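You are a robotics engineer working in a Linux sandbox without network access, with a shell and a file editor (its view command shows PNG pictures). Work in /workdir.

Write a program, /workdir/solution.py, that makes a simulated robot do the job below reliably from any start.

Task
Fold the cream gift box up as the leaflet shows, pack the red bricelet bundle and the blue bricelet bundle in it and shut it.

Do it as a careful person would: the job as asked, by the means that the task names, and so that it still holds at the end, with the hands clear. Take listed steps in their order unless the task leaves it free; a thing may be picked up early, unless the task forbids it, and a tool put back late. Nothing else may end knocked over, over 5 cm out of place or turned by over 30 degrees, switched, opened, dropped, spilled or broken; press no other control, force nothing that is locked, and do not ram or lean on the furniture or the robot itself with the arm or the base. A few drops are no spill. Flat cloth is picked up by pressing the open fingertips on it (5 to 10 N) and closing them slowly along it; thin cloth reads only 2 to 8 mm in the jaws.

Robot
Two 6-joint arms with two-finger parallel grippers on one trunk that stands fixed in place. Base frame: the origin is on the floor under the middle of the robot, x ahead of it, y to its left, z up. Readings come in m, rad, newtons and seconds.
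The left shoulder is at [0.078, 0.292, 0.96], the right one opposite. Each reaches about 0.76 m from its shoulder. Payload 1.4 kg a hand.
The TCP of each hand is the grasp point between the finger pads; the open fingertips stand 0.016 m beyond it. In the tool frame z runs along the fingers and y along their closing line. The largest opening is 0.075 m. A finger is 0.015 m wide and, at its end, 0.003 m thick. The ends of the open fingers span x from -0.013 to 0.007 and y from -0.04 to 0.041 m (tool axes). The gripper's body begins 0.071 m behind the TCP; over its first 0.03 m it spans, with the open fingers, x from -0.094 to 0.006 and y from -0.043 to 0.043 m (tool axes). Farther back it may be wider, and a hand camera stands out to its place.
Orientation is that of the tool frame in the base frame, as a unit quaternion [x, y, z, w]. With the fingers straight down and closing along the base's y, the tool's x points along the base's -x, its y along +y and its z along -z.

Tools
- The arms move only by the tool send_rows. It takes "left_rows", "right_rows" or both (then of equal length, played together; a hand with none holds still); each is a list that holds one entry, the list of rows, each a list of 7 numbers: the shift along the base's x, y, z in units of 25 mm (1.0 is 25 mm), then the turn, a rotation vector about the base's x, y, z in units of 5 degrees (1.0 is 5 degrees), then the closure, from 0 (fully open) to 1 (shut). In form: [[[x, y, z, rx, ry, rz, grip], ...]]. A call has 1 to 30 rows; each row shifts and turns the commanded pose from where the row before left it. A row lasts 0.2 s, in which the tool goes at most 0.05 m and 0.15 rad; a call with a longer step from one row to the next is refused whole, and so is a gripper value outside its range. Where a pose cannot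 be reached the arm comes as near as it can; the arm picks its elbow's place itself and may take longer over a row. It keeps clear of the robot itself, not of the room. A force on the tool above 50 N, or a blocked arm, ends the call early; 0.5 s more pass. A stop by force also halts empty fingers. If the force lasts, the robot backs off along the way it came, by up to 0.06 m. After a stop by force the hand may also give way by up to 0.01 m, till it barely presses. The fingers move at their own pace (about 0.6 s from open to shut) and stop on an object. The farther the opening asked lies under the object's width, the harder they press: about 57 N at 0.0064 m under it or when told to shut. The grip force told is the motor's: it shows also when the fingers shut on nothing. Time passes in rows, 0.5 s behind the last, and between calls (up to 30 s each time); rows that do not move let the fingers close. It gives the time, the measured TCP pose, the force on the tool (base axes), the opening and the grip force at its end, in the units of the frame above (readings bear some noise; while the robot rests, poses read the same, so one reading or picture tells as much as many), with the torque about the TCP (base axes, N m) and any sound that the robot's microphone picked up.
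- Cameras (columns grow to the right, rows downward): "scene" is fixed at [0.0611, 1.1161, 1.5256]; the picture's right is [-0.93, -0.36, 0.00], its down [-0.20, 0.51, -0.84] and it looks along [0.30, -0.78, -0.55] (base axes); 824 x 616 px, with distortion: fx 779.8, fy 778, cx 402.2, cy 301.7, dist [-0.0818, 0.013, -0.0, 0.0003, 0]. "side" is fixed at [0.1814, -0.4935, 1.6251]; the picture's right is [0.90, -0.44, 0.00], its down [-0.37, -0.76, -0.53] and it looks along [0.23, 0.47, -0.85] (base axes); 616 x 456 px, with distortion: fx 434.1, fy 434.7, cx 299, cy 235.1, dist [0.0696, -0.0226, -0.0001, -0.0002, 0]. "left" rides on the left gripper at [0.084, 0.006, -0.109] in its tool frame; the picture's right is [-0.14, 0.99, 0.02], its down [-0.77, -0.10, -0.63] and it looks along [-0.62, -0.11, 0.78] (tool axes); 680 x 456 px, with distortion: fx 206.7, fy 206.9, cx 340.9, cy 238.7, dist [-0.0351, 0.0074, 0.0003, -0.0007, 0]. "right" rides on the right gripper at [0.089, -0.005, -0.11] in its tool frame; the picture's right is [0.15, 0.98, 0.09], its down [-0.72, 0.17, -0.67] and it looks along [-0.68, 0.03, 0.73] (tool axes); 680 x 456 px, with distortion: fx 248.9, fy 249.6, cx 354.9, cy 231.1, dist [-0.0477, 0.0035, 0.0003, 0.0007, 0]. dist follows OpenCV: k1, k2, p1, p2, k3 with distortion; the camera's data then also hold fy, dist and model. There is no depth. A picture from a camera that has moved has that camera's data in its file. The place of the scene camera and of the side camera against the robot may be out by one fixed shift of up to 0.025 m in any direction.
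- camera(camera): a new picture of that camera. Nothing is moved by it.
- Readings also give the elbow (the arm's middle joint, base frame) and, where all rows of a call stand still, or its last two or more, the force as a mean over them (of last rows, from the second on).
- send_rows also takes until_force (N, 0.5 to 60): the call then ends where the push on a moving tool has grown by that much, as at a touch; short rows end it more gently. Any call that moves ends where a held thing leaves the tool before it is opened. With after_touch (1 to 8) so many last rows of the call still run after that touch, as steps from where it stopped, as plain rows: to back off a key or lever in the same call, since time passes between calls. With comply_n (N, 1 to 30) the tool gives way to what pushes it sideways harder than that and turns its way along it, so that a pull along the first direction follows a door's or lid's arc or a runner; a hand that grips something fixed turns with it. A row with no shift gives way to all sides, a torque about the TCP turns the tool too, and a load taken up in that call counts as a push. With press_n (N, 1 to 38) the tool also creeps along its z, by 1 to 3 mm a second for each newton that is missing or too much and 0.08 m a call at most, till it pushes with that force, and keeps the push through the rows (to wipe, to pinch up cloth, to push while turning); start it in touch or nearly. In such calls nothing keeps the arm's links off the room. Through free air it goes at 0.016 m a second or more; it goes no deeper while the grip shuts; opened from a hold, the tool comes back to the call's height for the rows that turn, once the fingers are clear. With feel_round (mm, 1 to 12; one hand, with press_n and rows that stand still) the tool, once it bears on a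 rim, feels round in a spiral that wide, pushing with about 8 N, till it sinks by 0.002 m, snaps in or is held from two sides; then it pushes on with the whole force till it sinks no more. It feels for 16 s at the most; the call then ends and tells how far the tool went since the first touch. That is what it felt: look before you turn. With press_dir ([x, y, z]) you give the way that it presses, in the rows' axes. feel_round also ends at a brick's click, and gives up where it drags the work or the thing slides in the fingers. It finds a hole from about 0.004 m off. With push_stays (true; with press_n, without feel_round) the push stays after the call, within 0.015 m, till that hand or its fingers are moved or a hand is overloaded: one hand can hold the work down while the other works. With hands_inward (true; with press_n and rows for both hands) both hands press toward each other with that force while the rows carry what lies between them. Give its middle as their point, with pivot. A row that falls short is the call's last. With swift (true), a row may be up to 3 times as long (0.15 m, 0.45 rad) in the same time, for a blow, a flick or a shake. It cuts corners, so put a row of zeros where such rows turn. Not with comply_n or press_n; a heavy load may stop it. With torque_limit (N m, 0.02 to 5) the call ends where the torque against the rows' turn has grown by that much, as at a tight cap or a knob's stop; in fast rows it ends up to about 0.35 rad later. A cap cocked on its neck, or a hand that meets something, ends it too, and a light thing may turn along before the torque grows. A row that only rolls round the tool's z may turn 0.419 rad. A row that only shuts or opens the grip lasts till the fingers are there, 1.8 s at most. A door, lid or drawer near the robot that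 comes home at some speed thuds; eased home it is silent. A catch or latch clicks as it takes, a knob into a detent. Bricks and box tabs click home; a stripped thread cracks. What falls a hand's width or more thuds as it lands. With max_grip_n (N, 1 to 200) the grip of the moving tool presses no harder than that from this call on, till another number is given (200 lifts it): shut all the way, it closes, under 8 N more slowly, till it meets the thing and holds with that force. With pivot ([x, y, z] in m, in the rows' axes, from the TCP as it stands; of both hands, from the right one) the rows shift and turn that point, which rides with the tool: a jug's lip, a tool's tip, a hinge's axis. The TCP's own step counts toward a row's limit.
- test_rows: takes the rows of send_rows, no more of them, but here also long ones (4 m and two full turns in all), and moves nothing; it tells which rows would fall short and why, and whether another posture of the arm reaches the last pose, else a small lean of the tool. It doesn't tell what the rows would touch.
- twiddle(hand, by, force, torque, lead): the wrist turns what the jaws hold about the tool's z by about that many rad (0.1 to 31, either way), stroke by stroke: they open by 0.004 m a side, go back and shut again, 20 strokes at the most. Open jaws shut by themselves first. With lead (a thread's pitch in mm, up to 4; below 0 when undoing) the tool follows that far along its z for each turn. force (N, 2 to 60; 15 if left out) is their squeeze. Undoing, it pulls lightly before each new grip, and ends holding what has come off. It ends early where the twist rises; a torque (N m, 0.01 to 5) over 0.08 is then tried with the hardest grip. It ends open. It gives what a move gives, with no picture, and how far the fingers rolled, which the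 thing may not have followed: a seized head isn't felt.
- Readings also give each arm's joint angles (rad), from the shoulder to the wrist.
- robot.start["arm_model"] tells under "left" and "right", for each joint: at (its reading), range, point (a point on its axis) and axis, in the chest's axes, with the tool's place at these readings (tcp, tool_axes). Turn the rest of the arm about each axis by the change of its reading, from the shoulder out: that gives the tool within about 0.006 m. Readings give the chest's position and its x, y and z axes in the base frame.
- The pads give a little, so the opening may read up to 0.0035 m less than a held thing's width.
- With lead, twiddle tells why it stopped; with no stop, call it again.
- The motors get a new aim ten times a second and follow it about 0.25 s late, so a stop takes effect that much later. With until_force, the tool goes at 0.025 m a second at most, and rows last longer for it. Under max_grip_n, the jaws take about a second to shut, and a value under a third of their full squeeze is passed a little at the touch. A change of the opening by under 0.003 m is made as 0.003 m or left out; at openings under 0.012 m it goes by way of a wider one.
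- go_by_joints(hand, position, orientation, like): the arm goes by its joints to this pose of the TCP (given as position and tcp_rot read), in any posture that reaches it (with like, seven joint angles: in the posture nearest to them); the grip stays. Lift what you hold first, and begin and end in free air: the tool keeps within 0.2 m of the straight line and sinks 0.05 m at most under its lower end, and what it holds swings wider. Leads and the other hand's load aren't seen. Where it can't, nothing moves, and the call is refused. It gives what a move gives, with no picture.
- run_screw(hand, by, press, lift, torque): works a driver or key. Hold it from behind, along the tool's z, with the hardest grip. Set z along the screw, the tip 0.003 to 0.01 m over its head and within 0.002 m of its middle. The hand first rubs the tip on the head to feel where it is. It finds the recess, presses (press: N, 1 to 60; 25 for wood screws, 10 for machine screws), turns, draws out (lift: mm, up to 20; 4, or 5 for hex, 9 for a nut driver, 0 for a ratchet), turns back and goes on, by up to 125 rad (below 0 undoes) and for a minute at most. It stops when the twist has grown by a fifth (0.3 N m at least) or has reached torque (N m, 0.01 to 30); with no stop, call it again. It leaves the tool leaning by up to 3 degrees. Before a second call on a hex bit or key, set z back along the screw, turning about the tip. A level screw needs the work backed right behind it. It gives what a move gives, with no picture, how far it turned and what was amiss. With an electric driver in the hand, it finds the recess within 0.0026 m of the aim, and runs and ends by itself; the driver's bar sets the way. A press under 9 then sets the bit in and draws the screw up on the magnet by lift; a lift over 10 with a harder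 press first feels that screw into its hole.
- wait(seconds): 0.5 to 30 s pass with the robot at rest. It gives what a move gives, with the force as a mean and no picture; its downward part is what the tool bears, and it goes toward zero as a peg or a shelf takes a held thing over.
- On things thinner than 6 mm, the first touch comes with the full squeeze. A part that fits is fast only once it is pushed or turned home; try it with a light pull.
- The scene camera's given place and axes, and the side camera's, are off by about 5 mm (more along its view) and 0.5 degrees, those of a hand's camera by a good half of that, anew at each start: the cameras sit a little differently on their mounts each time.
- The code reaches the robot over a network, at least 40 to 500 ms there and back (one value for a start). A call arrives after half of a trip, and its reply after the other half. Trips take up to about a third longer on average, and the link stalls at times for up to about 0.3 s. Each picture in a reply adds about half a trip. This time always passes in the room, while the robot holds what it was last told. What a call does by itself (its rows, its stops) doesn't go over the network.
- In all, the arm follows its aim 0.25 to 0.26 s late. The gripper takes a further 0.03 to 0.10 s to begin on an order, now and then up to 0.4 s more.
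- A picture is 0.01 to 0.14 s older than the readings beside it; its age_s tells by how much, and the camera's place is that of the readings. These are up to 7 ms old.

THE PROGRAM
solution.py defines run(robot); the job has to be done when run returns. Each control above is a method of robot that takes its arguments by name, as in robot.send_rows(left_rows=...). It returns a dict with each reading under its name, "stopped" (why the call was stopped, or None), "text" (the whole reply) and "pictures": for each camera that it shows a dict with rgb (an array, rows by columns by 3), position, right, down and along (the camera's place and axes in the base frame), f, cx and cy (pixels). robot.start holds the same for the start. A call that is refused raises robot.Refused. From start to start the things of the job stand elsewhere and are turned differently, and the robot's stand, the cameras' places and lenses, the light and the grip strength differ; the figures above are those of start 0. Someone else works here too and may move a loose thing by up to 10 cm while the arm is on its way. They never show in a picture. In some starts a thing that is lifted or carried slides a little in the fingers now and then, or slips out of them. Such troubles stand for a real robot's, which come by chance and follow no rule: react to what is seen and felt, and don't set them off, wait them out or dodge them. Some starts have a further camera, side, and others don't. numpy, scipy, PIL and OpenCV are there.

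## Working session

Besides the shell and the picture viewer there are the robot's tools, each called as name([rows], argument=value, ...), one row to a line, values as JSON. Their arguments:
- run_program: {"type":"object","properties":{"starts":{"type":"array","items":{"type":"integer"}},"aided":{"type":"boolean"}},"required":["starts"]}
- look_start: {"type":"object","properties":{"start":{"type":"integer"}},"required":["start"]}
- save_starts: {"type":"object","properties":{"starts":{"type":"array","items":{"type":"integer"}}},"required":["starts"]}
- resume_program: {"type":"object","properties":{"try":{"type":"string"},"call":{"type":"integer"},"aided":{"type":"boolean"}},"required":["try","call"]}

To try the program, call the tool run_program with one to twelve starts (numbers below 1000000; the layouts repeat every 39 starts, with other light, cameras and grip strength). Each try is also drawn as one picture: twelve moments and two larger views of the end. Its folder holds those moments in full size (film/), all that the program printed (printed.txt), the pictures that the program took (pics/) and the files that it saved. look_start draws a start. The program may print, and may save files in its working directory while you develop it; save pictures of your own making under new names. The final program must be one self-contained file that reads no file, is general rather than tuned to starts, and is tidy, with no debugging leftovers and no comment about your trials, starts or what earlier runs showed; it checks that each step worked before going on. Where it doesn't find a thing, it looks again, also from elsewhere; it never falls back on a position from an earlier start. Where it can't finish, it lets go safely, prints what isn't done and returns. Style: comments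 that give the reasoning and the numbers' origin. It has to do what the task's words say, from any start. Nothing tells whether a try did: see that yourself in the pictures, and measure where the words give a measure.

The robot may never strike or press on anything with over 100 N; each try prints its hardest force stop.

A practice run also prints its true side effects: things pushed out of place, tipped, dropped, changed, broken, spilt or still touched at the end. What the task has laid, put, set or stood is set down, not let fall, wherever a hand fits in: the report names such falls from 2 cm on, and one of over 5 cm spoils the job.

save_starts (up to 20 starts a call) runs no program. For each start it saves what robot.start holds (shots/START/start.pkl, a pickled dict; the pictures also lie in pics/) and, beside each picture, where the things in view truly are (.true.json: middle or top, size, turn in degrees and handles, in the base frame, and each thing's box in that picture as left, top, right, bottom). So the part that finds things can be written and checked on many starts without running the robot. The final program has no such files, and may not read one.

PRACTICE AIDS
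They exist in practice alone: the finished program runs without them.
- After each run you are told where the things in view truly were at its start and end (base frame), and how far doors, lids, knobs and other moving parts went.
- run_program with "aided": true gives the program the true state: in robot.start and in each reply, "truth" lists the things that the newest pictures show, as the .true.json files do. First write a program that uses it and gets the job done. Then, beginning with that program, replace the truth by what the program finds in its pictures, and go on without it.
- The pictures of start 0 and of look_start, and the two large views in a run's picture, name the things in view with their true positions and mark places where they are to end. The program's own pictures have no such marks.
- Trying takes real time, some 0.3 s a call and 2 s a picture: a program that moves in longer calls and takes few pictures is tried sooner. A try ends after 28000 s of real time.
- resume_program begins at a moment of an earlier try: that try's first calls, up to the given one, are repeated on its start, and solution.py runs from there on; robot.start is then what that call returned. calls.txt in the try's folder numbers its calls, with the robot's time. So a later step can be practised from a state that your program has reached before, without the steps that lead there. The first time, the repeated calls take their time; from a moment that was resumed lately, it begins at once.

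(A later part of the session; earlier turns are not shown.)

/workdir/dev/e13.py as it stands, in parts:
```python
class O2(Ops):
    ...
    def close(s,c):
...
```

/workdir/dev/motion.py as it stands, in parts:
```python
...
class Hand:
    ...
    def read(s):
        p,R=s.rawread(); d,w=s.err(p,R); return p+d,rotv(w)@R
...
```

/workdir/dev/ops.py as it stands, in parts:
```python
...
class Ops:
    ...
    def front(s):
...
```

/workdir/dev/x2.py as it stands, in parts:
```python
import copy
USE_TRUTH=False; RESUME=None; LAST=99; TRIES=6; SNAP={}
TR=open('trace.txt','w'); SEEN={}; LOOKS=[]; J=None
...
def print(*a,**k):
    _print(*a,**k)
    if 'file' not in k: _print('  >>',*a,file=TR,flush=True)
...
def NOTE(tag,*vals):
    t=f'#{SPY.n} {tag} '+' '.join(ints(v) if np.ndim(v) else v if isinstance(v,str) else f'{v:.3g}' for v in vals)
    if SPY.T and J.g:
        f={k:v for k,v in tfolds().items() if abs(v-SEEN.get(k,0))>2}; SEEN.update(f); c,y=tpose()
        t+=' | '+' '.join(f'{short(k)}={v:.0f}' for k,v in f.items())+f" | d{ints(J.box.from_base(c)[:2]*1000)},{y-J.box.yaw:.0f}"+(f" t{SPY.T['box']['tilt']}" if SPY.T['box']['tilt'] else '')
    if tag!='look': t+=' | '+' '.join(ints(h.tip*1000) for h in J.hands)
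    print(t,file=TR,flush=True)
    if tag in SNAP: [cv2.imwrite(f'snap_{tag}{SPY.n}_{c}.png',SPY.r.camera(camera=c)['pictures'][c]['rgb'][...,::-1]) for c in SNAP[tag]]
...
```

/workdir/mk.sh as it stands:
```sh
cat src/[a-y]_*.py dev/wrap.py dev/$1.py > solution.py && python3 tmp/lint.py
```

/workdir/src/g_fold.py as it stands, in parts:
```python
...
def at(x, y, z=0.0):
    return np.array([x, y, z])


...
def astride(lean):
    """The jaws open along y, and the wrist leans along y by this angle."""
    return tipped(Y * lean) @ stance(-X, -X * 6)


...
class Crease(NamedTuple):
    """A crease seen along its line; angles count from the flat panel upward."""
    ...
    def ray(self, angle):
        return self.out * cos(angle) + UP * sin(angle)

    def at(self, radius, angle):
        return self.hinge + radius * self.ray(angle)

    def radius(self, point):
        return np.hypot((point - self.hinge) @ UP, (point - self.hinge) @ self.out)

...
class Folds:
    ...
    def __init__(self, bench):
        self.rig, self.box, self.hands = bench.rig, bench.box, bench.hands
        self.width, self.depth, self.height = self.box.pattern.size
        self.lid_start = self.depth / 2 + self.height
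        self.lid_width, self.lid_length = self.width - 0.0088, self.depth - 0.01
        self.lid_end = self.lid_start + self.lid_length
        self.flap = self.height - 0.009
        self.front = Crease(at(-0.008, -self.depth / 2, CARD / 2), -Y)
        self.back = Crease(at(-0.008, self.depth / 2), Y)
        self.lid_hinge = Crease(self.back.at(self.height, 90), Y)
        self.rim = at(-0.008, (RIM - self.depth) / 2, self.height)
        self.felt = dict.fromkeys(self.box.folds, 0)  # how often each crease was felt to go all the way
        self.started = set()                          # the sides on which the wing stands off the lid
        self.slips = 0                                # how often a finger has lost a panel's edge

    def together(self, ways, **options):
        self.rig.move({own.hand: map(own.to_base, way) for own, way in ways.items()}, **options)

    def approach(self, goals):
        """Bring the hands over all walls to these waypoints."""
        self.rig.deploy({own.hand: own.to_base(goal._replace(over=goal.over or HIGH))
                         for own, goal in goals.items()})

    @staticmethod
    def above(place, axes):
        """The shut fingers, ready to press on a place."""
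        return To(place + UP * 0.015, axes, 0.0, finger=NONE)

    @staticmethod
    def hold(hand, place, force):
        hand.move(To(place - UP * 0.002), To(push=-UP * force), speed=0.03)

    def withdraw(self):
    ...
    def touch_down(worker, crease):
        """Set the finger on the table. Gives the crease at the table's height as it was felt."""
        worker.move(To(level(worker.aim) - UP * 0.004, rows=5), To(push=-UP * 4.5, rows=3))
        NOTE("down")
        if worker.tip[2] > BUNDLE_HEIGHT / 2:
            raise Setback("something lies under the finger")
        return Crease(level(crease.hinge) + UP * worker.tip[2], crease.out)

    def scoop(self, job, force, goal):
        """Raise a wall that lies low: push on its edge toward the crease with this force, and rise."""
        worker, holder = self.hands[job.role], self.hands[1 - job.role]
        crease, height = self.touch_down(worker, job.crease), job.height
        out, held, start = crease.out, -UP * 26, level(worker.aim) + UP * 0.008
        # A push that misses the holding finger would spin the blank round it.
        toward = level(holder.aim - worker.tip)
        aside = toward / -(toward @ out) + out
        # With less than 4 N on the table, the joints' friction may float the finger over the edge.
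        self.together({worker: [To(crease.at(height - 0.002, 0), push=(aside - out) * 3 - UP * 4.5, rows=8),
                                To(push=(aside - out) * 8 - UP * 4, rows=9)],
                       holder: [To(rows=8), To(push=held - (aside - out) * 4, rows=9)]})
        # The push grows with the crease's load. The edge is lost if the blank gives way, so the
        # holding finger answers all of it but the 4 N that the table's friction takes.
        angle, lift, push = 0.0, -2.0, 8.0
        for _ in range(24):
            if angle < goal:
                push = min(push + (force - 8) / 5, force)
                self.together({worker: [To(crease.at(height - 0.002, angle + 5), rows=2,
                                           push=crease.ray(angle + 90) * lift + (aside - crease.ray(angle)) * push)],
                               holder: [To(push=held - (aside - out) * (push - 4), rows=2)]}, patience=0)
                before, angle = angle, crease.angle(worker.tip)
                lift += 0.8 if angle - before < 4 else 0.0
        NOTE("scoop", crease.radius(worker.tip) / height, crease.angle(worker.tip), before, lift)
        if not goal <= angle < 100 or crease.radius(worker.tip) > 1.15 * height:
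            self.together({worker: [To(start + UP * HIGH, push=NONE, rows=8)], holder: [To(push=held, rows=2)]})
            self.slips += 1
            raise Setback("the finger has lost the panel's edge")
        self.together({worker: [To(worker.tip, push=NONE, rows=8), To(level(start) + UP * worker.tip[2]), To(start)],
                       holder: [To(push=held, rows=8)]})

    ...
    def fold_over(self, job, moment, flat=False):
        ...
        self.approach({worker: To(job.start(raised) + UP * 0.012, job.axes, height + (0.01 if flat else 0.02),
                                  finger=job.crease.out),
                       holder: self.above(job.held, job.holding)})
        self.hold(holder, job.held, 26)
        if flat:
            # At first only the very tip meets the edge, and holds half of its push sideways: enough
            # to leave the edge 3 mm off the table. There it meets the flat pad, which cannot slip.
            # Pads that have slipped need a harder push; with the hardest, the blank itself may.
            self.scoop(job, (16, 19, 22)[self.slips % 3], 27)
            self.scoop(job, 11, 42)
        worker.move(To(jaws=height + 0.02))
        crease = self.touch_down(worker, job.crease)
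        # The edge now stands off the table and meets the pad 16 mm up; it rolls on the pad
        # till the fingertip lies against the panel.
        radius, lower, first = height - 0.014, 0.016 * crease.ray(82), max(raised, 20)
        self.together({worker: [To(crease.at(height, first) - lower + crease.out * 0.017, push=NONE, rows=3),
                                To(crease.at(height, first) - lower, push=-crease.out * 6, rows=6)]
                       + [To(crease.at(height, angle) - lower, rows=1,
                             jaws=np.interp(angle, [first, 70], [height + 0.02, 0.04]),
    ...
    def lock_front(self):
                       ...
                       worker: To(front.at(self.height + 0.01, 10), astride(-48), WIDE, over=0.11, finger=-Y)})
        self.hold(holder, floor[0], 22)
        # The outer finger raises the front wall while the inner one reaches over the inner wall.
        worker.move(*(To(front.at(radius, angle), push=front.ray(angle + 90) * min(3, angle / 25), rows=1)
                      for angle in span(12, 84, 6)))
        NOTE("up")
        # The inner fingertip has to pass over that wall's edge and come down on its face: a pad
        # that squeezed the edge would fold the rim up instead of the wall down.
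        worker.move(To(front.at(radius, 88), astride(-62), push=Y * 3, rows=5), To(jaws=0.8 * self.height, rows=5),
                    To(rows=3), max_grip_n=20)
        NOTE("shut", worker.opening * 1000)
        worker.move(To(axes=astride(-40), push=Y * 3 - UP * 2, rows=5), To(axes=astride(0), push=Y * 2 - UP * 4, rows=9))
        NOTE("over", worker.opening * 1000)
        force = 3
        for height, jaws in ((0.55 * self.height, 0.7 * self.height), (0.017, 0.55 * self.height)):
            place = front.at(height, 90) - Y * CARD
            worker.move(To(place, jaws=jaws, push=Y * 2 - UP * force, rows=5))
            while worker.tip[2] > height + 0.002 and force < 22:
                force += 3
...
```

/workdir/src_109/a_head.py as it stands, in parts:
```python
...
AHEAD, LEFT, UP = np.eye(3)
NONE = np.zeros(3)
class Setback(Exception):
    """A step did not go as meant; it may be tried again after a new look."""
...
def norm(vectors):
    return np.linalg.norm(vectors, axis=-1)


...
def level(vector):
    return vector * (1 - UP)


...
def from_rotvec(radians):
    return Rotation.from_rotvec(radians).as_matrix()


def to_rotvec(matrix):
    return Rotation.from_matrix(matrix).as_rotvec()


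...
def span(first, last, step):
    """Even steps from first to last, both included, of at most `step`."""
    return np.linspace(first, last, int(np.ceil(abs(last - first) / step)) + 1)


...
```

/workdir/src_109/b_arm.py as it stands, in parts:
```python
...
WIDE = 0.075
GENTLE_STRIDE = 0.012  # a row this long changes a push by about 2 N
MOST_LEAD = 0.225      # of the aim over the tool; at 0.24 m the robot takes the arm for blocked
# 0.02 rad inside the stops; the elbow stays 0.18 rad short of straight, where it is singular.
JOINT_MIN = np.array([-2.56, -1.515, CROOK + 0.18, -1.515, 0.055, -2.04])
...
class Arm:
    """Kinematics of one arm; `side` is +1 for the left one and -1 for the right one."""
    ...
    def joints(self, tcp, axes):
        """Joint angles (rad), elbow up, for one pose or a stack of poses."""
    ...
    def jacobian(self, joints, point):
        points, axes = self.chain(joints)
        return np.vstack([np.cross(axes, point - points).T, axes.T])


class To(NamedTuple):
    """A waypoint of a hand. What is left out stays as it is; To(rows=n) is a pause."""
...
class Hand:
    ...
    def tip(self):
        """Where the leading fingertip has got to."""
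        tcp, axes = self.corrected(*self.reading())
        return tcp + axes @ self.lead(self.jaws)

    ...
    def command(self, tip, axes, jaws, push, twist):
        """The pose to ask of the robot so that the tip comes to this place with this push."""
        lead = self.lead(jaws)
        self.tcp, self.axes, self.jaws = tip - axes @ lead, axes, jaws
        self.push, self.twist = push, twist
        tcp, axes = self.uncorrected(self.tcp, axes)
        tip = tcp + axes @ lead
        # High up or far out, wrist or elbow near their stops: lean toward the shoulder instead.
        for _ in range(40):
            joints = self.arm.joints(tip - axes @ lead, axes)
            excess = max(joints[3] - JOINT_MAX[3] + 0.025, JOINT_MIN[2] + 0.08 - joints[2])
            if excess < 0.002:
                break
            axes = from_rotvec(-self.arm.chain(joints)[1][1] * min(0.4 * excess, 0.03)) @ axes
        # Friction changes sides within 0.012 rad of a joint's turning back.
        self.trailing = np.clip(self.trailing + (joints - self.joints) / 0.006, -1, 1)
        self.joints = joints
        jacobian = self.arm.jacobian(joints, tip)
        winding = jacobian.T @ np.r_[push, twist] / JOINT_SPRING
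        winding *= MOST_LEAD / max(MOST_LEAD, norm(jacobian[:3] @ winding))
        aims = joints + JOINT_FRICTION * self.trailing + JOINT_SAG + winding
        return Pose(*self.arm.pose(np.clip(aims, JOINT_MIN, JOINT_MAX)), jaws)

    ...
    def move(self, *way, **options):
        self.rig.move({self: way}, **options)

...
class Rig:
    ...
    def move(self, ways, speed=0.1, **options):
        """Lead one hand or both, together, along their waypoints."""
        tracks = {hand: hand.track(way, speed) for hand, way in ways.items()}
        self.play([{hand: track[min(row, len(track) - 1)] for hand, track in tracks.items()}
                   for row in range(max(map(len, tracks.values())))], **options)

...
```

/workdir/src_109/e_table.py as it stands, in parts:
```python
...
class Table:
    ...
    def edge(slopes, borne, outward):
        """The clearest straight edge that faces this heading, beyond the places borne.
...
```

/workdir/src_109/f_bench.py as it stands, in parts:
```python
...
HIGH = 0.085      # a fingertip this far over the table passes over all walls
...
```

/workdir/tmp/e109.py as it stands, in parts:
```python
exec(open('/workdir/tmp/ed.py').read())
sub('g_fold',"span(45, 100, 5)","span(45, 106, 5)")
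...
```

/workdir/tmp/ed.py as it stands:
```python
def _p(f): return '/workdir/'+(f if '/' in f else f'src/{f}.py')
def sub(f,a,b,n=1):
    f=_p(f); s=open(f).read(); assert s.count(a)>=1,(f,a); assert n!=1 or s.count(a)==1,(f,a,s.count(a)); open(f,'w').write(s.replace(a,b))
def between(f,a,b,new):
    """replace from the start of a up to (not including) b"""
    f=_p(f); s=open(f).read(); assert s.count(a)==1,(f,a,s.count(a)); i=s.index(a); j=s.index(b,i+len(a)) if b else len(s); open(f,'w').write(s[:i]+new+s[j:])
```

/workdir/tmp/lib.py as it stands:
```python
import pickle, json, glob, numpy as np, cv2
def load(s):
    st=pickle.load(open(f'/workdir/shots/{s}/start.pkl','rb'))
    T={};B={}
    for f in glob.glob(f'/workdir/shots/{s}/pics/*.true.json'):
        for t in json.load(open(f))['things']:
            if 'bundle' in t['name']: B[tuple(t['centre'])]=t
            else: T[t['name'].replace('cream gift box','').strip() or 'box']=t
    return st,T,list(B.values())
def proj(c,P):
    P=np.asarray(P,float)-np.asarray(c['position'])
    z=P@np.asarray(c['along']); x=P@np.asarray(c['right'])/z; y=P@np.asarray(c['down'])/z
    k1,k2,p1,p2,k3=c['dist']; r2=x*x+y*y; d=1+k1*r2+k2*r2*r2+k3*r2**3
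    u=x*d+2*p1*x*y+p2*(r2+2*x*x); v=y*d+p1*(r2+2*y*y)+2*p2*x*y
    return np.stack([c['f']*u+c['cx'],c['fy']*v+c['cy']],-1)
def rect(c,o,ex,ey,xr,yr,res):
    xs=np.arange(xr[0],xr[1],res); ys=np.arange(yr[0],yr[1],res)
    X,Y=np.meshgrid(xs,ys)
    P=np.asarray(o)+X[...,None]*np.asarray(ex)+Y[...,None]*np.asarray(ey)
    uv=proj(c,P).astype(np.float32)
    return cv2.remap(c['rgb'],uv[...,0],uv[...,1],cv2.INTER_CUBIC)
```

```bash
cd /workdir && cat > tmp/blk.py <<'EOF'
import sys,pickle,glob
exec(open('/workdir/tmp/off.py').read())
ok=[]
for d in sorted(sum((glob.glob(f'/workdir/runs/{p}*') for p in sys.argv[1:]),[])):
    L=pickle.load(open(d+'/log.pkl','rb'))
    rd=lambda r,h:(np.array(r[h+'_position'],float),Rotation.from_quat(r[h+'_tcp_rot']).as_matrix())
    cmd={h:rd(L[0][2],h) for h in('left','right')}; arms={'left':Arm(1),'right':Arm(-1)}; prev=L[0][2]; valid=True
    for i,(name,kw,r) in enumerate(L):
        if name=='go_by_joints': cmd[kw['hand']]=rd(r,kw['hand']); valid=True
        if name=='send_rows':
            st=r.get('stopped') or ''
            n=int(re.findall(r'row (\d+)',st)[0]) if st else 99
            for h in cmd:
                if h+'_rows' not in kw: continue
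                rows=np.array(kw[h+'_rows'][0])[:n]; p,R=cmd[h]
                for x in rows: p=p+x[:3]*.025; R=from_rotvec(np.radians(x[3:6]*5))@R
                cmd[h]=p,R; m=rd(prev if st else r,h)
                lead=norm(p-m[0]); rot=norm(to_rotvec(R@m[1].T))
                if valid and lead>.05:
                    dq=arms[h].joints(p,R)-arms[h].joints(*m)
                    rec=(d[-11:],i,h[0],len(rows),round(lead,3),round(rot,2),np.round(dq,2).tolist(),round(norm(rows[-1,:3])*25,1),round(norm(rows[:,:3].sum(0))*25,1),round(norm(rd(r,h)[0]-rd(prev,h)[0])*1000,1))
                    if 'blocked' in st and h in st: print('B',*rec,'out' if 'outside' in st else '')
                    elif not st: ok.append(rec)
            if st: valid=False; cmd={h:rd(r,h) for h in cmd}
        if name!='camera': prev=r
print(len(ok))
for key,nm in ((lambda x:x[4],'lead'),(lambda x:x[5],'rot'),(lambda x:abs(x[6][3]),'j4'),(lambda x:abs(x[6][4]),'j5')):
    print(nm); [print('  ',*x) for x in sorted(ok,key=key)[-3:]]
EOF
python3 tmp/blk.py 109 102 094_start14 094_start5
```

```text
B 094_start14 549 l 2 0.143 0.47 [-0.04, -0.04, -0.1, -0.29, 0.14, -0.06] 1.9 3.7 85.4 
B /094_start5 225 l 16 0.252 0.67 [0.0, 0.23, 0.12, 0.3, 0.2, -0.08] 17.9 244.9 6.0 
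B /094_start5 243 l 16 0.248 0.66 [0.0, 0.25, 0.09, 0.31, 0.2, -0.07] 17.9 245.8 8.2 
B /094_start5 261 l 16 0.253 0.68 [0.01, 0.25, 0.09, 0.32, 0.2, -0.06] 18.0 247.4 7.5 
B 102_start18 439 l 2 0.196 0.69 [-0.02, -0.09, -0.12, -0.44, 0.06, -0.09] 2.6 5.1 13.5 
B 102_start18 542 l 1 0.153 0.67 [0.04, 0.04, 0.07, 0.51, -0.09, 0.1] 1.5 1.5 16.8 
B 102_start22 526 l 2 0.2 0.66 [-0.03, -0.07, -0.14, -0.41, 0.16, -0.1] 1.5 3.0 9.8 
B 102_start22 632 l 2 0.18 0.78 [0.05, 0.05, 0.09, 0.57, -0.11, 0.12] 11.9 24.0 19.9 
B 109_start14 88 r 2 0.178 0.59 [-0.05, -0.07, -0.09, -0.39, 0.14, -0.09] 2.4 4.8 58.9 
B 109_start22 270 r 2 0.156 0.68 [0.03, 0.03, 0.09, 0.51, -0.06, 0.09] 1.6 4.6 17.1 
B 109_start22 301 r 2 0.157 0.68 [0.03, 0.02, 0.1, 0.51, -0.06, 0.1] 1.3 2.6 14.1 
B 109_start22 332 r 2 0.158 0.68 [0.03, 0.02, 0.11, 0.49, -0.06, 0.1] 1.2 2.3 14.8 
B 109_start32 145 r 2 0.195 0.66 [-0.05, -0.08, -0.11, -0.42, 0.16, -0.1] 2.3 5.8 8.6 out
B 109_start32 195 r 2 0.208 0.71 [-0.04, -0.07, -0.13, -0.45, 0.18, -0.1] 13.4 26.7 12.8 
B 109_start32 217 r 2 0.2 0.68 [-0.03, -0.06, -0.13, -0.44, 0.18, -0.1] 12.3 24.6 13.6 out
B 109_start32 239 r 2 0.199 0.68 [-0.04, -0.06, -0.12, -0.45, 0.17, -0.09] 14.0 28.0 12.8 out
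3895
lead
   /094_start5 298 l 11 0.233 0.66 [0.01, 0.22, 0.07, 0.36, 0.2, -0.05] 0.0 87.7 11.2
   /094_start5 314 l 11 0.233 0.66 [0.01, 0.22, 0.07, 0.35, 0.2, -0.05] 0.0 55.2 8.0
   /094_start5 278 l 16 0.236 0.67 [0.01, 0.23, 0.06, 0.36, 0.2, -0.06] 18.1 248.8 29.0
rot
   102_start22 249 r 2 0.155 0.68 [0.02, 0.05, 0.1, 0.49, -0.03, 0.09] 1.4 2.9 3.7
   109_start22 363 r 2 0.157 0.68 [0.03, 0.04, 0.11, 0.49, -0.05, 0.1] 1.5 3.0 2.3
   109_start31 234 r 2 0.156 0.68 [0.05, 0.04, 0.09, 0.5, -0.12, 0.09] 2.3 4.7 4.0
j4
   109_start22 300 r 2 0.156 0.67 [0.03, 0.03, 0.1, 0.5, -0.06, 0.1] 1.9 3.9 1.0
   109_start31 234 r 2 0.156 0.68 [0.05, 0.04, 0.09, 0.5, -0.12, 0.09] 2.3 4.7 4.0
   102_start18 541 l 2 0.152 0.67 [0.04, 0.04, 0.07, 0.51, -0.09, 0.1] 1.1 2.1 1.2
j5
   102_start18 576 r 2 0.181 0.59 [-0.08, 0.17, 0.02, 0.1, 0.47, -0.03] 0.0 0.0 0.0
   102_start18 577 r 2 0.181 0.59 [-0.08, 0.17, 0.02, 0.1, 0.47, -0.03] 0.0 0.0 0.0
   102_start18 578 r 2 0.181 0.59 [-0.08, 0.17, 0.02, 0.1, 0.47, -0.03] 0.0 0.0 0.1
```

```bash
cd /workdir && cat > tmp/jq.py <<'EOF'
# commanded vs measured joints: python3 tmp/jq.py RUN hand a b
import sys,pickle,glob
exec(open('/workdir/tmp/off.py').read())
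L=pickle.load(open(f'/workdir/runs/{sys.argv[1]}/log.pkl','rb')); h=sys.argv[2]; a,b=map(int,sys.argv[3:5])
rd=lambda r:(np.array(r[h+'_position'],float),Rotation.from_quat(r[h+'_tcp_rot']).as_matrix())
cmd=rd(L[0][2]); arm=Arm(1 if h=='left' else -1)
for i,(name,kw,r) in enumerate(L):
    if name=='go_by_joints' and kw['hand']==h: cmd=rd(r)
    if name=='send_rows':
        if h+'_rows' in kw:
            p,R=cmd
            for x in np.array(kw[h+'_rows'][0]): p=p+x[:3]*.025; R=from_rotvec(np.radians(x[3:6]*5))@R
            cmd=p,R
        if r.get('stopped'): cmd=rd(r)
        if a<=i<=b: q=arm.joints(*rd(r)); print(i,np.round(q,2),np.round(arm.joints(*cmd)-q,3),np.round((cmd[0]-rd(r)[0])*1000))
EOF
python3 tmp/jq.py 109_start14 right 343 346; python3 tmp/jq.py 109_start14 right 370 373; python3 tmp/jq.py 094_start14 right 348 351; for d in runs/10[129]_*; do echo "$(basename $d) H$(grep survey $d/trace.txt | cut -d' ' -f3 | cut -d, -f3) $(sed -n '/^== 6/,/^== 7/p' $d/trace.txt | grep ' look' | tail -1 | cut -d' ' -f4) $(sed -n '/^== 7/,/^== 8/p' $d/trace.txt | grep -m3 ' up \| shut \| over ' | awk -F'|' '{split($4,a," "); printf "%s  ", a[1]}')"; done; grep -A1 "blocked" runs/109_start22/trace.txt | grep fix | cut -c1-80
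```

```text
343 [-0.1  0.9  1.5  0.6  0.8  0. ] [ 0.  0. -0.  0. -0.  0.] [-3.  1. -8.]
344 [0.1 0.8 1.5 0.5 0.8 0.2] [ 0. -0. -0.  0. -0.  0.] [ 0. 11. 10.]
345 [-0.   0.9  1.5  0.4  0.5  0.1] [ 0.  0. -0. -0.  0. -0.] [ -0.   1. -11.]
346 [0.4 0.9 1.2 0.8 1.6 0.3] [ 0.   0.1 -0.   0.   0.   0. ] [ -5.  -1. -21.]
370 [-0.   0.8  1.6  0.5  0.8  0.1] [ 0.  0. -0.  0.  0. -0.] [ -6.  -1. -18.]
371 [0.1 0.8 1.6 0.4 0.8 0.3] [ 0.  0. -0.  0. -0. -0.] [-1.  8.  2.]
372 [0.  0.9 1.6 0.3 0.5 0.3] [ 0.  0. -0.  0.  0. -0.] [  0.  -1. -17.]
373 [0.4 0.9 1.2 0.8 1.6 0.4] [ 0.   0.1 -0.   0.   0.   0. ] [ -6.   0. -23.]
348 [-0.3  0.8  1.8  0.7  0.8 -0.3] [-0.  0.  0. -0. -0. -0.] [-4. -2. -7.]
349 [-0.1  0.6  1.9  0.6  0.8 -0.1] [ 0. -0.  0.  0. -0.  0.] [-3. 10.  7.]
350 [-0.2  0.8  1.7  0.8  0.6 -0.3] [ 0.  0. -0.  0. -0. -0.] [-1.  6.  3.]
351 [0.2 0.5 1.9 0.6 1.6 0.2] [ 0.  0. -0.  0. -0.  0.] [-6. 10. -8.]
101_start11 H47 393,-81,1 -11,-82,37  -7,-81,38  -9,-80,36  
101_start12 H46 435,-147,-3 -7,-83,37  -5,-83,39  -6,-81,35  
101_start13 H46 405,-166,3 -9,-80,35  -5,-80,37  -8,-79,34  
101_start15 H54 425,-164,-2 -7,-89,47  -5,-89,48  -6,-88,45  
101_start20 H46 406,143,3 -12,-90,36  -9,-89,36  -9,-89,36  
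101_start34 H45 438,-123,7 -8,-80,34  -7,-80,35  -8,-79,34  
101_start6 H49 390,73,0 -12,-93,37  -5,-91,38  -7,-91,38  
101_start8 H46 410,-149,5 -11,-86,36  -8,-86,39  -9,-86,38  
102_start16 H52 438,-149,-4 -10,-81,41  -5,-81,44  -7,-81,40  
102_start18 H47 390,-59,-3 -8,-84,37  -6,-85,37  -6,-84,37  
102_start21 H46 393,-47,-1 -11,-81,39  -6,-81,40  -7,-80,38  
102_start22 H49 413,-151,1 -8,-93,43  -8,-93,40  -9,-93,39  
102_start23 H46 398,-87,2 -9,-84,37  -6,-82,39  -10,-85,37  
102_start25 H51 393,-26,-4 -9,-82,42  -11,-82,39  -11,-82,40  
102_start26 H46 402,-175,0 -9,-94,35  -8,-94,38  -8,-94,36  
102_start28 H47 420,146,2 -7,-86,39  -5,-86,42  -7,-88,40  
109_start14 H52 494,-66,0 -11,-91,43  -7,-85,56  -8,-78,48  
109_start22 H50 438,-47,-6 -7,-94,44  -8,-94,40  -8,-91,40  
109_start23 H46 381,-168,0 -11,-81,36  -7,-80,37  -8,-80,36  
109_start30 H45 441,-74,-5 -10,-94,34  -8,-94,33  -10,-92,33  
109_start31 H45 387,-180,0 -9,-87,35  -7,-87,34  -9,-86,33  
109_start32 H46  
109_start35 H49 390,-163,5 -11,-96,34  -9,-97,35  -8,-95,34  
109_start36 H49 484,-32,0 -13,-90,38  -5,-89,43  -11,-89,41  
#273 fix step 1.71 |  | d5,-4,0 | 140,-14,123 -45,17,120
#304 fix step 1.63 |  | d-1,2,-0 | 130,-14,123 -44,27,120
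#335 fix step 0.531 | fW=5 | d0,1,-0 | 133,-16,125 -46,25,120
```

```bash
cd /workdir && cat > tmp/e110.py <<'EOF'
exec(open('/workdir/tmp/ed.py').read())
sub('b_arm',"MOST_LEAD = 0.225      # of the aim over the tool; at 0.24 m the robot takes the arm for blocked\n",
"# How far the aim may lead the tool (m, rad); a tenth more, and the robot takes the arm for blocked.\nMOST_LEAD = np.array([0.225, 0.61])\n")
sub('b_arm',"winding *= MOST_LEAD / max(MOST_LEAD, norm(jacobian[:3] @ winding))","winding /= max(1, *norm((jacobian @ winding).reshape(2, 3)) / MOST_LEAD)")
between('g_fold',"        worker.move(To(front.at(radius, 88), astride(-62)",'        NOTE("shut"','''        for jaws in np.r_[WIDE, span(WIDE, 0.8 * self.height, 0.012)]:
            # The joints' friction must not let the outer finger climb over the wall as the jaws close.
            sink = UP * np.clip(500 * (radius - worker.tip[2]), -4, 0)
            worker.move(To(front.at(radius, 88), astride(-62), jaws, Y * 3 + sink, rows=4), max_grip_n=20)
''')
sub('g_fold',"""            self.scoop(job, (16, 19, 22)[self.slips % 3], 27)
            self.scoop(job, 11, 42)
""","""            self.scoop(job, 14, 8)
            self.scoop(job, 14, 27)
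            self.scoop(job, 11, 42)
""")
EOF
python3 tmp/e110.py && sed -i "s/RESUME=None; LAST=99; TRIES=6/RESUME='109_start32'; LAST=2; TRIES=2/" dev/x2.py && sh mk.sh x2 | grep -v attr
```

```text
(no output)
```

resume_program(try="109_start32", call=0, aided=true)

```text
refused: call: 1 to 244 in that try
```

```bash
cd /workdir && grep "^==" runs/109_start32/trace.txt runs/109_start22/trace.txt runs/109_start31/trace.txt runs/109_start14/trace.txt | grep "== [017] "
```

```text
runs/109_start32/trace.txt:== 0 the near side wall up #69
runs/109_start22/trace.txt:== 0 the near side wall up #69
runs/109_start22/trace.txt:== 1 the far side wall up #228
runs/109_start22/trace.txt:== 7 the inner wall's tabs home #512
runs/109_start31/trace.txt:== 0 the near side wall up #69
runs/109_start31/trace.txt:== 1 the far side wall up #183
runs/109_start31/trace.txt:== 7 the inner wall's tabs home #360
runs/109_start14/trace.txt:== 0 the near side wall up #69
runs/109_start14/trace.txt:== 1 the far side wall up #151
runs/109_start14/trace.txt:== 7 the inner wall's tabs home #340
```

resume_program(try="109_start32", call=69, aided=true)

```text
start 32: the program ran to its end; ended at 335 s after 100 calls; force stops 0; side effects: none; picture: runs/110_start32/film.png
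truly, at the start (base frame, m): cream gift box middle [0.467, -0.099, 0.742], turned 7.0 degrees; bricelet bundle middle [0.456, -0.484, 0.753], turned -68.0 degrees; cream gift box inside top [0.467, -0.097, 0.743], turned 7.0 degrees; bricelet bundle middle [0.52, 0.284, 0.753], turned 174.0 degrees; cream gift box left front ear middle [0.384, -0.229, 0.742], turned to -0.0 degrees (shut 90.0, open 0.0); cream gift box left side middle [0.369, -0.111, 0.742], turned to 0.0 degrees (shut 90.0, open 0.0); cream gift box front wall middle [0.482, -0.215, 0.742], turned to -0.0 degrees (shut 90.0, open 0.0); cream gift box wall top middle [0.485, -0.24, 0.742], turned to 0.0 degrees (shut 90.0, open 0.0); cream gift box inner wall middle [0.488, -0.265, 0.742], turned to 0.0 degrees (shut 90.0, open 0.0); cream gift box left back ear middle [0.355, 0.004, 0.742], turned to 0.0 degrees (shut 90.0, open 0.0); cream gift box lid flap middle [0.425, 0.233, 0.742], turned to 0.0 degrees (shut 90.0, open 0.0); cream gift box right front ear middle [0.579, -0.204, 0.742], turned to -0.0 degrees (shut 90.0, open 0.0); cream gift box back wall middle [0.452, 0.017, 0.742], turned to -0.0 degrees (shut 90.0, open 0.0); cream gift box right side middle [0.564, -0.087, 0.742], turned to 0.0 degrees (shut 90.0, open 0.0); cream gift box right back ear middle [0.55, 0.029, 0.742], turned to 0.0 degrees (shut 90.0, open 0.0); cream gift box left lid wing middle [0.35, 0.119, 0.742], turned to 0.0 degrees (shut 90.0, open 0.0)
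truly, at the end (base frame, m): cream gift box middle [0.439, -0.043, 0.742], turned 3.0 degrees; bricelet bundle middle [0.456, -0.484, 0.753], turned -68.0 degrees; cream gift box inside top [0.439, -0.041, 0.743], turned 3.0 degrees; bricelet bundle middle [0.511, 0.4, 0.753], turned 150.0 degrees; cream gift box left side middle [0.341, -0.048, 0.742], turned to 0.0 degrees (shut 90.0, open 0.0); cream gift box right side middle [0.537, -0.037, 0.742], turned to 1.3 degrees (shut 90.0, open 0.0); cream gift box back wall middle [0.433, 0.074, 0.742], turned to -0.0 degrees (shut 90.0, open 0.0); cream gift box right back ear middle [0.53, 0.078, 0.742], turned to 0.0 degrees (shut 90.0, open 0.0); cream gift box left front ear middle [0.348, -0.166, 0.742], turned to 0.1 degrees (shut 90.0, open 0.0); cream gift box left back ear middle [0.335, 0.068, 0.742], turned to 0.0 degrees (shut 90.0, open 0.0); cream gift box front wall middle [0.445, -0.159, 0.742], turned to 0.3 degrees (shut 90.0, open 0.0); cream gift box right front ear middle [0.544, -0.156, 0.743], turned to 0.0 degrees (shut 90.0, open 0.0); cream gift box wall top middle [0.447, -0.185, 0.742], turned to -0.0 degrees (shut 90.0, open 0.0); cream gift box inner wall middle [0.448, -0.21, 0.742], turned to -0.0 degrees (shut 90.0, open 0.0); cream gift box lid middle [0.426, 0.185, 0.742], turned to 0.0 degrees (shut 90.0, open 0.0); cream gift box right lid wing middle [0.514, 0.193, 0.742], turned to 0.0 degrees (shut 90.0, open 0.0)
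truly, parts that move: cream gift box left front ear turns from 90 (shut) to 0 (open) degrees: -0 at the start, -0 to 0.1 on the way, 0.1 at the end; cream gift box left side turns from 90 (shut) to 0 (open) degrees: 0 at the start, 0 to 13.5 on the way, 0 at the end; cream gift box front wall turns from 90 (shut) to 0 (open) degrees: -0 at the start, -0 to 0.3 on the way, 0.3 at the end; cream gift box wall top turns from 90 (shut) to 0 (open) degrees: 0 at the start, 0 to 0 on the way, -0 at the end; cream gift box inner wall turns from 90 (shut) to 0 (open) degrees: 0 at the start, 0 to 0 on the way, -0 at the end; cream gift box left back ear turns from 90 (shut) to 0 (open) degrees: 0 at the start, 0 to 0 on the way, 0 at the end; cream gift box lid flap turns from 90 (shut) to 0 (open) degrees: 0 at the start, 0 to 0 on the way, 0 at the end; cream gift box right front ear turns from 90 (shut) to 0 (open) degrees: -0 at the start, -0 to -0 on the way, 0 at the end
the near side wall up: the finger has lost the panel's edge
the near side wall up: the finger has lost the panel's edge
STOP at 0
```

```bash
cd /workdir && grep  "==\|scoop\|down\|>>\|pressed" runs/110_start32/trace.txt | cut -c1-130
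```

```text
== 0 the near side wall up #69
#78 down 48.5 |  | d0,0,-0 | -210,-294,208 104,492,1
#91 down  |  | d1,-2,-0 | -140,-12,-3 40,24,-7
#96 scoop 0.812 8.53 6.4 1.2 | nW=4 | d3,-3,-0 | -112,-12,3 36,25,-12
#98 down  | nW=1 | d3,-3,-0 | -139,-12,-3 42,23,-6
#110 scoop 0.813 27.8 25.6 6 | nW=14 | d4,-4,1 t1 | -108,-14,14 38,24,-12
#112 down  | nW=-0 | d5,-4,1 | -139,-12,-3 43,23,-7
#117 scoop 1.71 136 9.94 -0.4 |  | d5,-4,1 | -19,6,51 41,23,-10
  >> the near side wall up: the finger has lost the panel's edge
#146 down  |  | d1,-2,-0 | -138,-13,-2 35,23,-7
#152 scoop 0.812 10 7.86 2 | nW=6 | d2,-2,-0 | -112,-13,4 29,24,-12
#154 down  | nW=1 | d2,-2,-0 | -138,-13,-3 36,23,-7
#165 scoop 2.43 134 19.2 4.4 |  | d3,-2,-0 | 2,22,77 30,24,-12
  >> the near side wall up: the finger has lost the panel's edge
  >> STOP at 0
```

```bash
cd /workdir && for d in runs/10[129]_*; do echo "$(basename $d|cut -c10-) $(sed -n '/^== 0/,/^== 2/p' $d/trace.txt | grep -A1 ' scoop ' | grep -v '^--' | awk -F'|' '/scoop/{split($1,a," "); printf " [%d l%s %s]", a[4],a[6],$2} / down/{printf "%s",$2}' | sed -E 's/ +/ /g; s/[nf]W=//g')"; done; python3 tmp/lv2.py 110_start32 98 111 | cut -d'|' -f1,2,4 | sed -E 's/r -?[0-9]+,-?[0-9]+,-?[0-9]+ //'; python3 tmp/lv2.py 110_start32 160 165 | cut -d'|' -f1,2,4| sed -E 's/r -?[0-9]+,-?[0-9]+,-?[0-9]+ //'
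```

```text
11  [29 l5.2 23 ] [43 l2 43 ] [29 l5.2 25 ] [49 l3.6 49 ]
12  [31 l6.8 22 ] [48 l4.4 44 ] [29 l6 26 ] [43 l2.8 47 ]
13  [28 l6 22 ] [44 l2.8 42 ] [29 l7.6 27 ] [48 l3.6 53 ]
15  [30 l5.2 25 ] [42 l1.2 45 ] [28 l4.4 28 ] [45 l2.8 51 ]
20  [33 l4.4 25 ] [42 l1.2 42 ] [27 l6 24 ] [46 l4.4 48 ]
34  [33 l6.8 22 ] [42 l4.4 36 ] [32 l6 29 ] [49 l3.6 52 ]
6  [29 l4.4 22 ] [48 l2.8 45 ] [29 l7.6 26 ] [43 l3.6 45 ]
8  [28 l2 21 ] [42 l-0.4 39 ] [29 l5.2 27 ] [53 l3.6 56 ]
16  [30 l6.8 21 ] 8 [44 l3.6 40 ] 18 [29 l5.2 27 ] 9 [44 l3.6 49 ] 23 
18  [27 l0.4 20 ] 4 [45 l0.4 40 ] 17 [36 l6 33 ] 14 [51 l2.8 56 ] 27 
21  [31 l2 26 ] 8 [43 l-2 43 ] 19 [27 l4.4 26 ] 9 [42 l3.6 48 ] 23 
22  [29 l2.8 22 ] 5 [46 l2 42 ] 18 [28 l6 25 ] -0 [171 l-2 5 ] [27 l3.6 30 ] 12 [48 l3.6 52 ] 24 
23  [28 l7.6 20 ] 5 [54 l5.2 49 ] 25 [28 l7.6 25 ] 8 [44 l4.4 46 ] 21 
25  [31 l1.2 23 ] 6 [48 l-0.4 42 ] 18 [38 l5.2 38 ] 15 [48 l1.2 58 ] 29 
26  [32 l7.6 23 ] 6 [45 l5.2 42 ] 20 [27 l7.6 22 ] 7 [52 l6 50 ] 24 
28  [33 l6 24 ] 10 [46 l2.8 47 ] 22 [33 l4.4 30 ] 11 [46 l2 49 ] 23 
14  [28 l3.6 24 ] 8 [49 l2 49 ] 23 [33 l4.4 29 ] 9 [48 l1.2 50 ] 23 
22  [136 l8.4 ] [29 l8.4 19 ] 4 [48 l6.8 41 ] 18 [27 l5.2 28 ] 11 [45 l3.6 47 ] 21 
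23  [28 l6.8 20 ] 5 [50 l6 43 ] 20 [28 l5.2 26 ] 9 [47 l2.8 50 ] 24 
30  [28 l6 20 ] 5 [43 l4.4 39 ] 17 [32 l6.8 27 ] 10 [50 l4.4 50 ] 23 
31  [136 l6 ] [27 l6 20 ] 6 [48 l4.4 42 ] 19 [28 l6.8 24 ] 9 [54 l5.2 55 ] 26 
32  [136 l5.2 ] [134 l6 ]
35  [27 l8.4 19 ] 4 [46 l6 39 ] 17 [27 l7.6 24 ] 8 [44 l6 46 ] 21 
36  [30 l6.8 21 ] 6 [43 l4.4 38 ] 16 [29 l5.2 27 ] 9 [44 l2.8 48 ] 22 
#98 t212 box 0,0,0 |-141,-10,-3 w55 F-3,-1,10 |  
#99 t216 box 0,0,0 |-117,-10,-2 w56 F-12,-2,5 |  
#100 t217 box 0,0,0 |-116,-10,-1 w56 F-8,-1,-4 |  
#101 t218 box 1,0,0 |-116,-10,1 w56 F-12,-1,-7 | ls=3 
#102 t219 box 1,0,0 |-116,-10,2 w56 F-9,-2,-5 |  
#103 t220 box 1,0,0 |-115,-10,3 w56 F-11,-2,-8 | ls=6 
#104 t221 box 1,0,0 |-114,-10,4 w56 F-13,-1,-6 |  
#105 t222 box 1,0,0 |-114,-11,6 w56 F-14,-2,-5 | ls=9 
#106 t223 box 1,0,0 |-114,-10,7 w56 F-14,-1,-5 |  
#107 t224 box 1,0,0 |-113,-11,9 w56 F-14,-3,-6 | ls=12 
#108 t225 box 1,0,0 t1 |-113,-11,13 w56 F-14,-2,-8 |  
#109 t226 box 2,0,0 t1 |-113,-11,13 w56 F-15,-2,-5 |  
#110 t226 box 2,-1,1 t1 |-113,-8,14 w56 F-13,-2,-4 |  
#111 t229 box 3,-1,1 |-143,-6,7 w55 F-1,-1,2 | ls=-0 
#160 t320 box 0,0,0 |-114,-11,4 w56 F-15,-3,-5 | ls=5 
#161 t321 box 0,0,0 |-113,-11,6 w56 F-13,-3,-6 | ls=8 
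#162 t322 box 0,0,0 |-113,-11,7 w56 F-13,-2,-5 |  
#163 t323 box 0,0,0 |-113,-11,8 w56 F-14,-3,-5 | ls=10 
#164 t324 box 0,0,0 |-112,-11,9 w56 F-13,-3,-5 | ls=12 
#165 t325 box 0,0,0 |-1,24,77 w55 F3,1,0 | ls=0 
```

```bash
cd /workdir && cat > tmp/e111.py <<'EOF'
exec(open('/workdir/tmp/ed.py').read())
sub('b_arm',"np.array([0.225, 0.61])","np.array([0.225, 0.62])")
between('g_fold',"    def scoop(","    @staticmethod\n    def crank",'''    def scoop(self, job, force, goal):
        """Raise a wall that lies low: push on its edge toward the crease with this force, and rise."""
        worker, holder = self.hands[job.role], self.hands[1 - job.role]
        height, out, held = job.height, job.crease.out, -UP * 26
        # A push that misses the holding finger would spin the blank round it.
        in_line = Y * (holder.tip - job.crease.hinge)[1]
        start = job.start() + UP * 0.008
        worker.move(To(start + in_line))
        crease = self.touch_down(worker, Crease(job.crease.hinge + in_line, out))
        # With less than 4 N on the table, the joints' friction may float the finger over the edge.
        # It is lost, too, if the blank gives way, so the holding finger answers all of the push but
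        # the 5 N that the table's friction takes.
        self.together({worker: [To(crease.at(height - 0.002, 0), push=-out * 3 - UP * 4.5, rows=8),
                                To(push=-out * force - UP * 4, rows=12)],
                       holder: [To(rows=8), To(push=held + out * (force - 5), rows=12)]})
        angle, lift = 0.0, 1.0
        for rows in [4] + [2] * 14:
            if angle < goal:
                worker.move(To(crease.at(height - 0.002, angle + 5), rows=rows,
                               push=crease.ray(angle + 90) * lift - crease.ray(angle) * force), patience=0)
                before, angle = angle, crease.angle(worker.tip)
                lift += 1.2 if angle - before < 6 else 0.0
        NOTE("scoop", crease.radius(worker.tip) / height, crease.angle(worker.tip), before, lift)
        if not goal <= angle < 100 or crease.radius(worker.tip) > 1.15 * height:
            self.together({worker: [To(start + UP * HIGH, push=NONE, rows=8)], holder: [To(push=held, rows=2)]})
            raise Setback("the finger has lost the panel's edge")
        self.together({worker: [To(worker.tip, push=NONE, rows=8), To(level(start) + UP * worker.tip[2]), To(start)],
                       holder: [To(push=held, rows=8)]})

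''')
sub('g_fold',"""            self.scoop(job, 14, 8)
            self.scoop(job, 14, 27)
""","""            self.scoop(job, 18, 30)
""")
between('g_fold',"        self.slips = 0 ","\n    def together","")
EOF
python3 tmp/e111.py && sh mk.sh x2 | grep -v attr
```

```text
(no output)
```

resume_program(try="109_start32", call=69, aided=true)

```text
start 32: the program ran to its end; ended at 480 s after 169 calls; force stops 0; side effects: none; picture: runs/111_start32/film.png
truly, at the start (base frame, m): cream gift box middle [0.467, -0.099, 0.742], turned 7.0 degrees; bricelet bundle middle [0.456, -0.484, 0.753], turned -68.0 degrees; cream gift box inside top [0.467, -0.097, 0.743], turned 7.0 degrees; bricelet bundle middle [0.52, 0.284, 0.753], turned 174.0 degrees; cream gift box left front ear middle [0.384, -0.229, 0.742], turned to -0.0 degrees (shut 90.0, open 0.0); cream gift box left side middle [0.369, -0.111, 0.742], turned to 0.0 degrees (shut 90.0, open 0.0); cream gift box front wall middle [0.482, -0.215, 0.742], turned to -0.0 degrees (shut 90.0, open 0.0); cream gift box wall top middle [0.485, -0.24, 0.742], turned to 0.0 degrees (shut 90.0, open 0.0); cream gift box inner wall middle [0.488, -0.265, 0.742], turned to 0.0 degrees (shut 90.0, open 0.0); cream gift box left back ear middle [0.355, 0.004, 0.742], turned to 0.0 degrees (shut 90.0, open 0.0); cream gift box lid flap middle [0.425, 0.233, 0.742], turned to 0.0 degrees (shut 90.0, open 0.0); cream gift box right front ear middle [0.579, -0.204, 0.742], turned to -0.0 degrees (shut 90.0, open 0.0); cream gift box back wall middle [0.452, 0.017, 0.742], turned to -0.0 degrees (shut 90.0, open 0.0); cream gift box right side middle [0.564, -0.087, 0.742], turned to 0.0 degrees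 (shut 90.0, open 0.0); cream gift box right back ear middle [0.55, 0.029, 0.742], turned to 0.0 degrees (shut 90.0, open 0.0); cream gift box left lid wing middle [0.35, 0.119, 0.742], turned to 0.0 degrees (shut 90.0, open 0.0)
truly, at the end (base frame, m): cream gift box middle [0.399, -0.294, 0.742], turned 2.0 degrees; bricelet bundle middle [0.424, -0.604, 0.753], turned -44.0 degrees; cream gift box inside top [0.399, -0.292, 0.744], turned 2.0 degrees; bricelet bundle middle [0.511, 0.401, 0.753], turned 150.0 degrees; cream gift box lid middle [0.391, -0.066, 0.742], turned to -0.0 degrees (shut 90.0, open 0.0); cream gift box front wall middle [0.403, -0.411, 0.742], turned to 0.0 degrees (shut 90.0, open 0.0); cream gift box left front ear middle [0.308, -0.408, 0.764], turned to -41.5 degrees (shut 90.0, open 0.0); cream gift box wall top middle [0.403, -0.436, 0.742], turned to -0.0 degrees (shut 90.0, open 0.0); cream gift box right front ear middle [0.495, -0.402, 0.765], turned to -42.2 degrees (shut 90.0, open 0.0); cream gift box left side middle [0.323, -0.296, 0.764], turned to 89.1 degrees (shut 90.0, open 0.0); cream gift box left lid wing middle [0.303, -0.066, 0.742], turned to 0.0 degrees (shut 90.0, open 0.0); cream gift box inner wall middle [0.404, -0.461, 0.742], turned to -0.0 degrees (shut 90.0, open 0.0); cream gift box right side middle [0.473, -0.291, 0.764], turned to 93.4 degrees (shut 90.0, open 0.0); cream gift box back wall middle [0.395, -0.177, 0.742], turned to -0.0 degrees (shut 90.0, open 0.0); cream gift box right lid wing middle [0.48, -0.06, 0.742], turned to 0.0 degrees (shut 90.0, open 0.0); cream gift box left back ear middle [0.302, -0.187, 0.764], turned to -41.6 degrees (shut 90.0, open 0.0)
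truly, parts that move: cream gift box left front ear turns from 90 (shut) to 0 (open) degrees: -0 at the start, -77.7 to -0 on the way, -41.5 at the end; cream gift box left side turns from 90 (shut) to 0 (open) degrees: 0 at the start, 0 to 160.5 on the way, 89.1 at the end; cream gift box front wall turns from 90 (shut) to 0 (open) degrees: -0 at the start, -0 to 0.3 on the way, 0 at the end; cream gift box wall top turns from 90 (shut) to 0 (open) degrees: 0 at the start, 0 to 0 on the way, -0 at the end; cream gift box inner wall turns from 90 (shut) to 0 (open) degrees: 0 at the start, 0 to 0 on the way, -0 at the end; cream gift box left back ear turns from 90 (shut) to 0 (open) degrees: 0 at the start, -77.7 to 0 on the way, -41.6 at the end; cream gift box lid flap turns from 90 (shut) to 0 (open) degrees: 0 at the start, 0 to 0 on the way, 0 at the end; cream gift box right front ear turns from 90 (shut) to 0 (open) degrees: -0 at the start, -78.7 to 0.2 on the way, -42.2 at the end
the far side wall up: the finger has lost the panel's edge
STOP at 2
```

```bash
cd /workdir && grep  "==\|scoop\|down\|>>\|pressed" runs/111_start32/trace.txt | cut -c1-130; python3 tmp/lv2.py 111_start32 92 102 |  sed -E 's/r -?[0-9]+,-?[0-9]+,-?[0-9]+ //'
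```

```text
== 0 the near side wall up #69
#78 down 48.5 |  | d0,0,-0 | -210,-294,208 105,491,1
#92 down  |  | d1,-2,-0 | -134,25,-3 40,24,-6
#101 scoop 0.826 42.4 29.3 9.4 | nW=30 | d3,-2,-0 | -103,21,23 36,25,-13
#104 down  | nW=10 | d3,-2,-0 | -135,24,-3 41,24,-8
#112 scoop 0.778 47.4 37.4 3.4 | nW=45 | d3,-2,-0 | -99,20,23 38,25,-12
#115 down  | nW=20 | d4,-3,-0 | -135,-11,-3 41,23,-8
#126 pressed 164 0.735 | nW=160 nFE=-78 nBE=-78 | d4,-3,-0 | -43,-12,7 41,24,-10
== 1 the far side wall up #135
#145 down 48.5 |  | d1,1,-0 | -110,-495,4 -118,544,207
#173 down  |  | d3,-1,-0 | 133,30,-3 -42,29,-13
#181 scoop 2.01 163 25.5 7 | fW=8 | d13,-3,1 | -12,23,24 -22,26,-8
  >> the far side wall up: the finger has lost the panel's edge
#197 down  |  | d4,-1,0 | 132,32,-3 -42,27,-10
#203 scoop 0.791 31.4 23.6 4.6 | fW=36 | d4,-1,0 | 106,32,16 -32,26,-7
#206 down  | fW=16 | d4,-2,0 | 131,29,-3 -42,26,-10
#214 scoop 0.541 78.4 41.5 2.2 | fW=82 | d3,-2,0 | 80,29,21 -37,28,-10
#217 down  | fW=42 | d4,-2,0 | 133,-12,-3 -42,26,-10
#229 pressed 165 0.72 | fW=161 fFE=-79 fBE=-79 | d4,-3,0 | 41,-13,6 -37,26,-10
  >> STOP at 2
#92 t200 box 0,0,0 |-136,26,-3 w55 F0,0,8 |l 39,26,-6 w0 F1,2,26 |  
#93 t204 box 1,0,0 |-114,22,-1 w57 F-23,-2,4 |l 32,28,-12 w0 F9,3,25 |  
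#94 t206 box 1,0,0 |-113,23,1 w57 F-21,-1,-4 |l 32,28,-13 w0 F9,3,25 |  
#95 t207 box 1,0,0 |-113,23,4 w57 F-18,-1,-4 |l 32,28,-13 w0 F9,2,25 | ls=4 
#96 t208 box 1,0,0 |-112,23,7 w57 F-13,1,-4 |l 32,28,-12 w0 F9,3,25 | ls=8 
#97 t209 box 1,0,0 |-111,22,8 w57 F-19,-1,-5 |l 32,28,-12 w0 F8,3,25 | ls=10 
#98 t210 box 1,0,0 |-111,22,10 w57 F-18,1,-5 |l 32,27,-12 w0 F8,3,25 | ls=13 
#99 t211 box 2,0,0 |-112,22,12 w57 F-22,-1,-5 |l 32,28,-12 w0 F8,3,25 | ls=15 
#100 t212 box 2,0,0 |-111,22,15 w57 F-18,-1,-4 |l 32,28,-12 w0 F8,4,24 | ls=19 
#101 t213 box 2,0,0 |-107,22,23 w57 F-18,-1,-2 |l 32,28,-13 w0 F8,3,25 | ls=30 
#102 t216 box 2,0,0 |-140,-11,7 w55 F0,0,4 |l 37,26,-8 w0 F-4,5,27 | ls=10 
```

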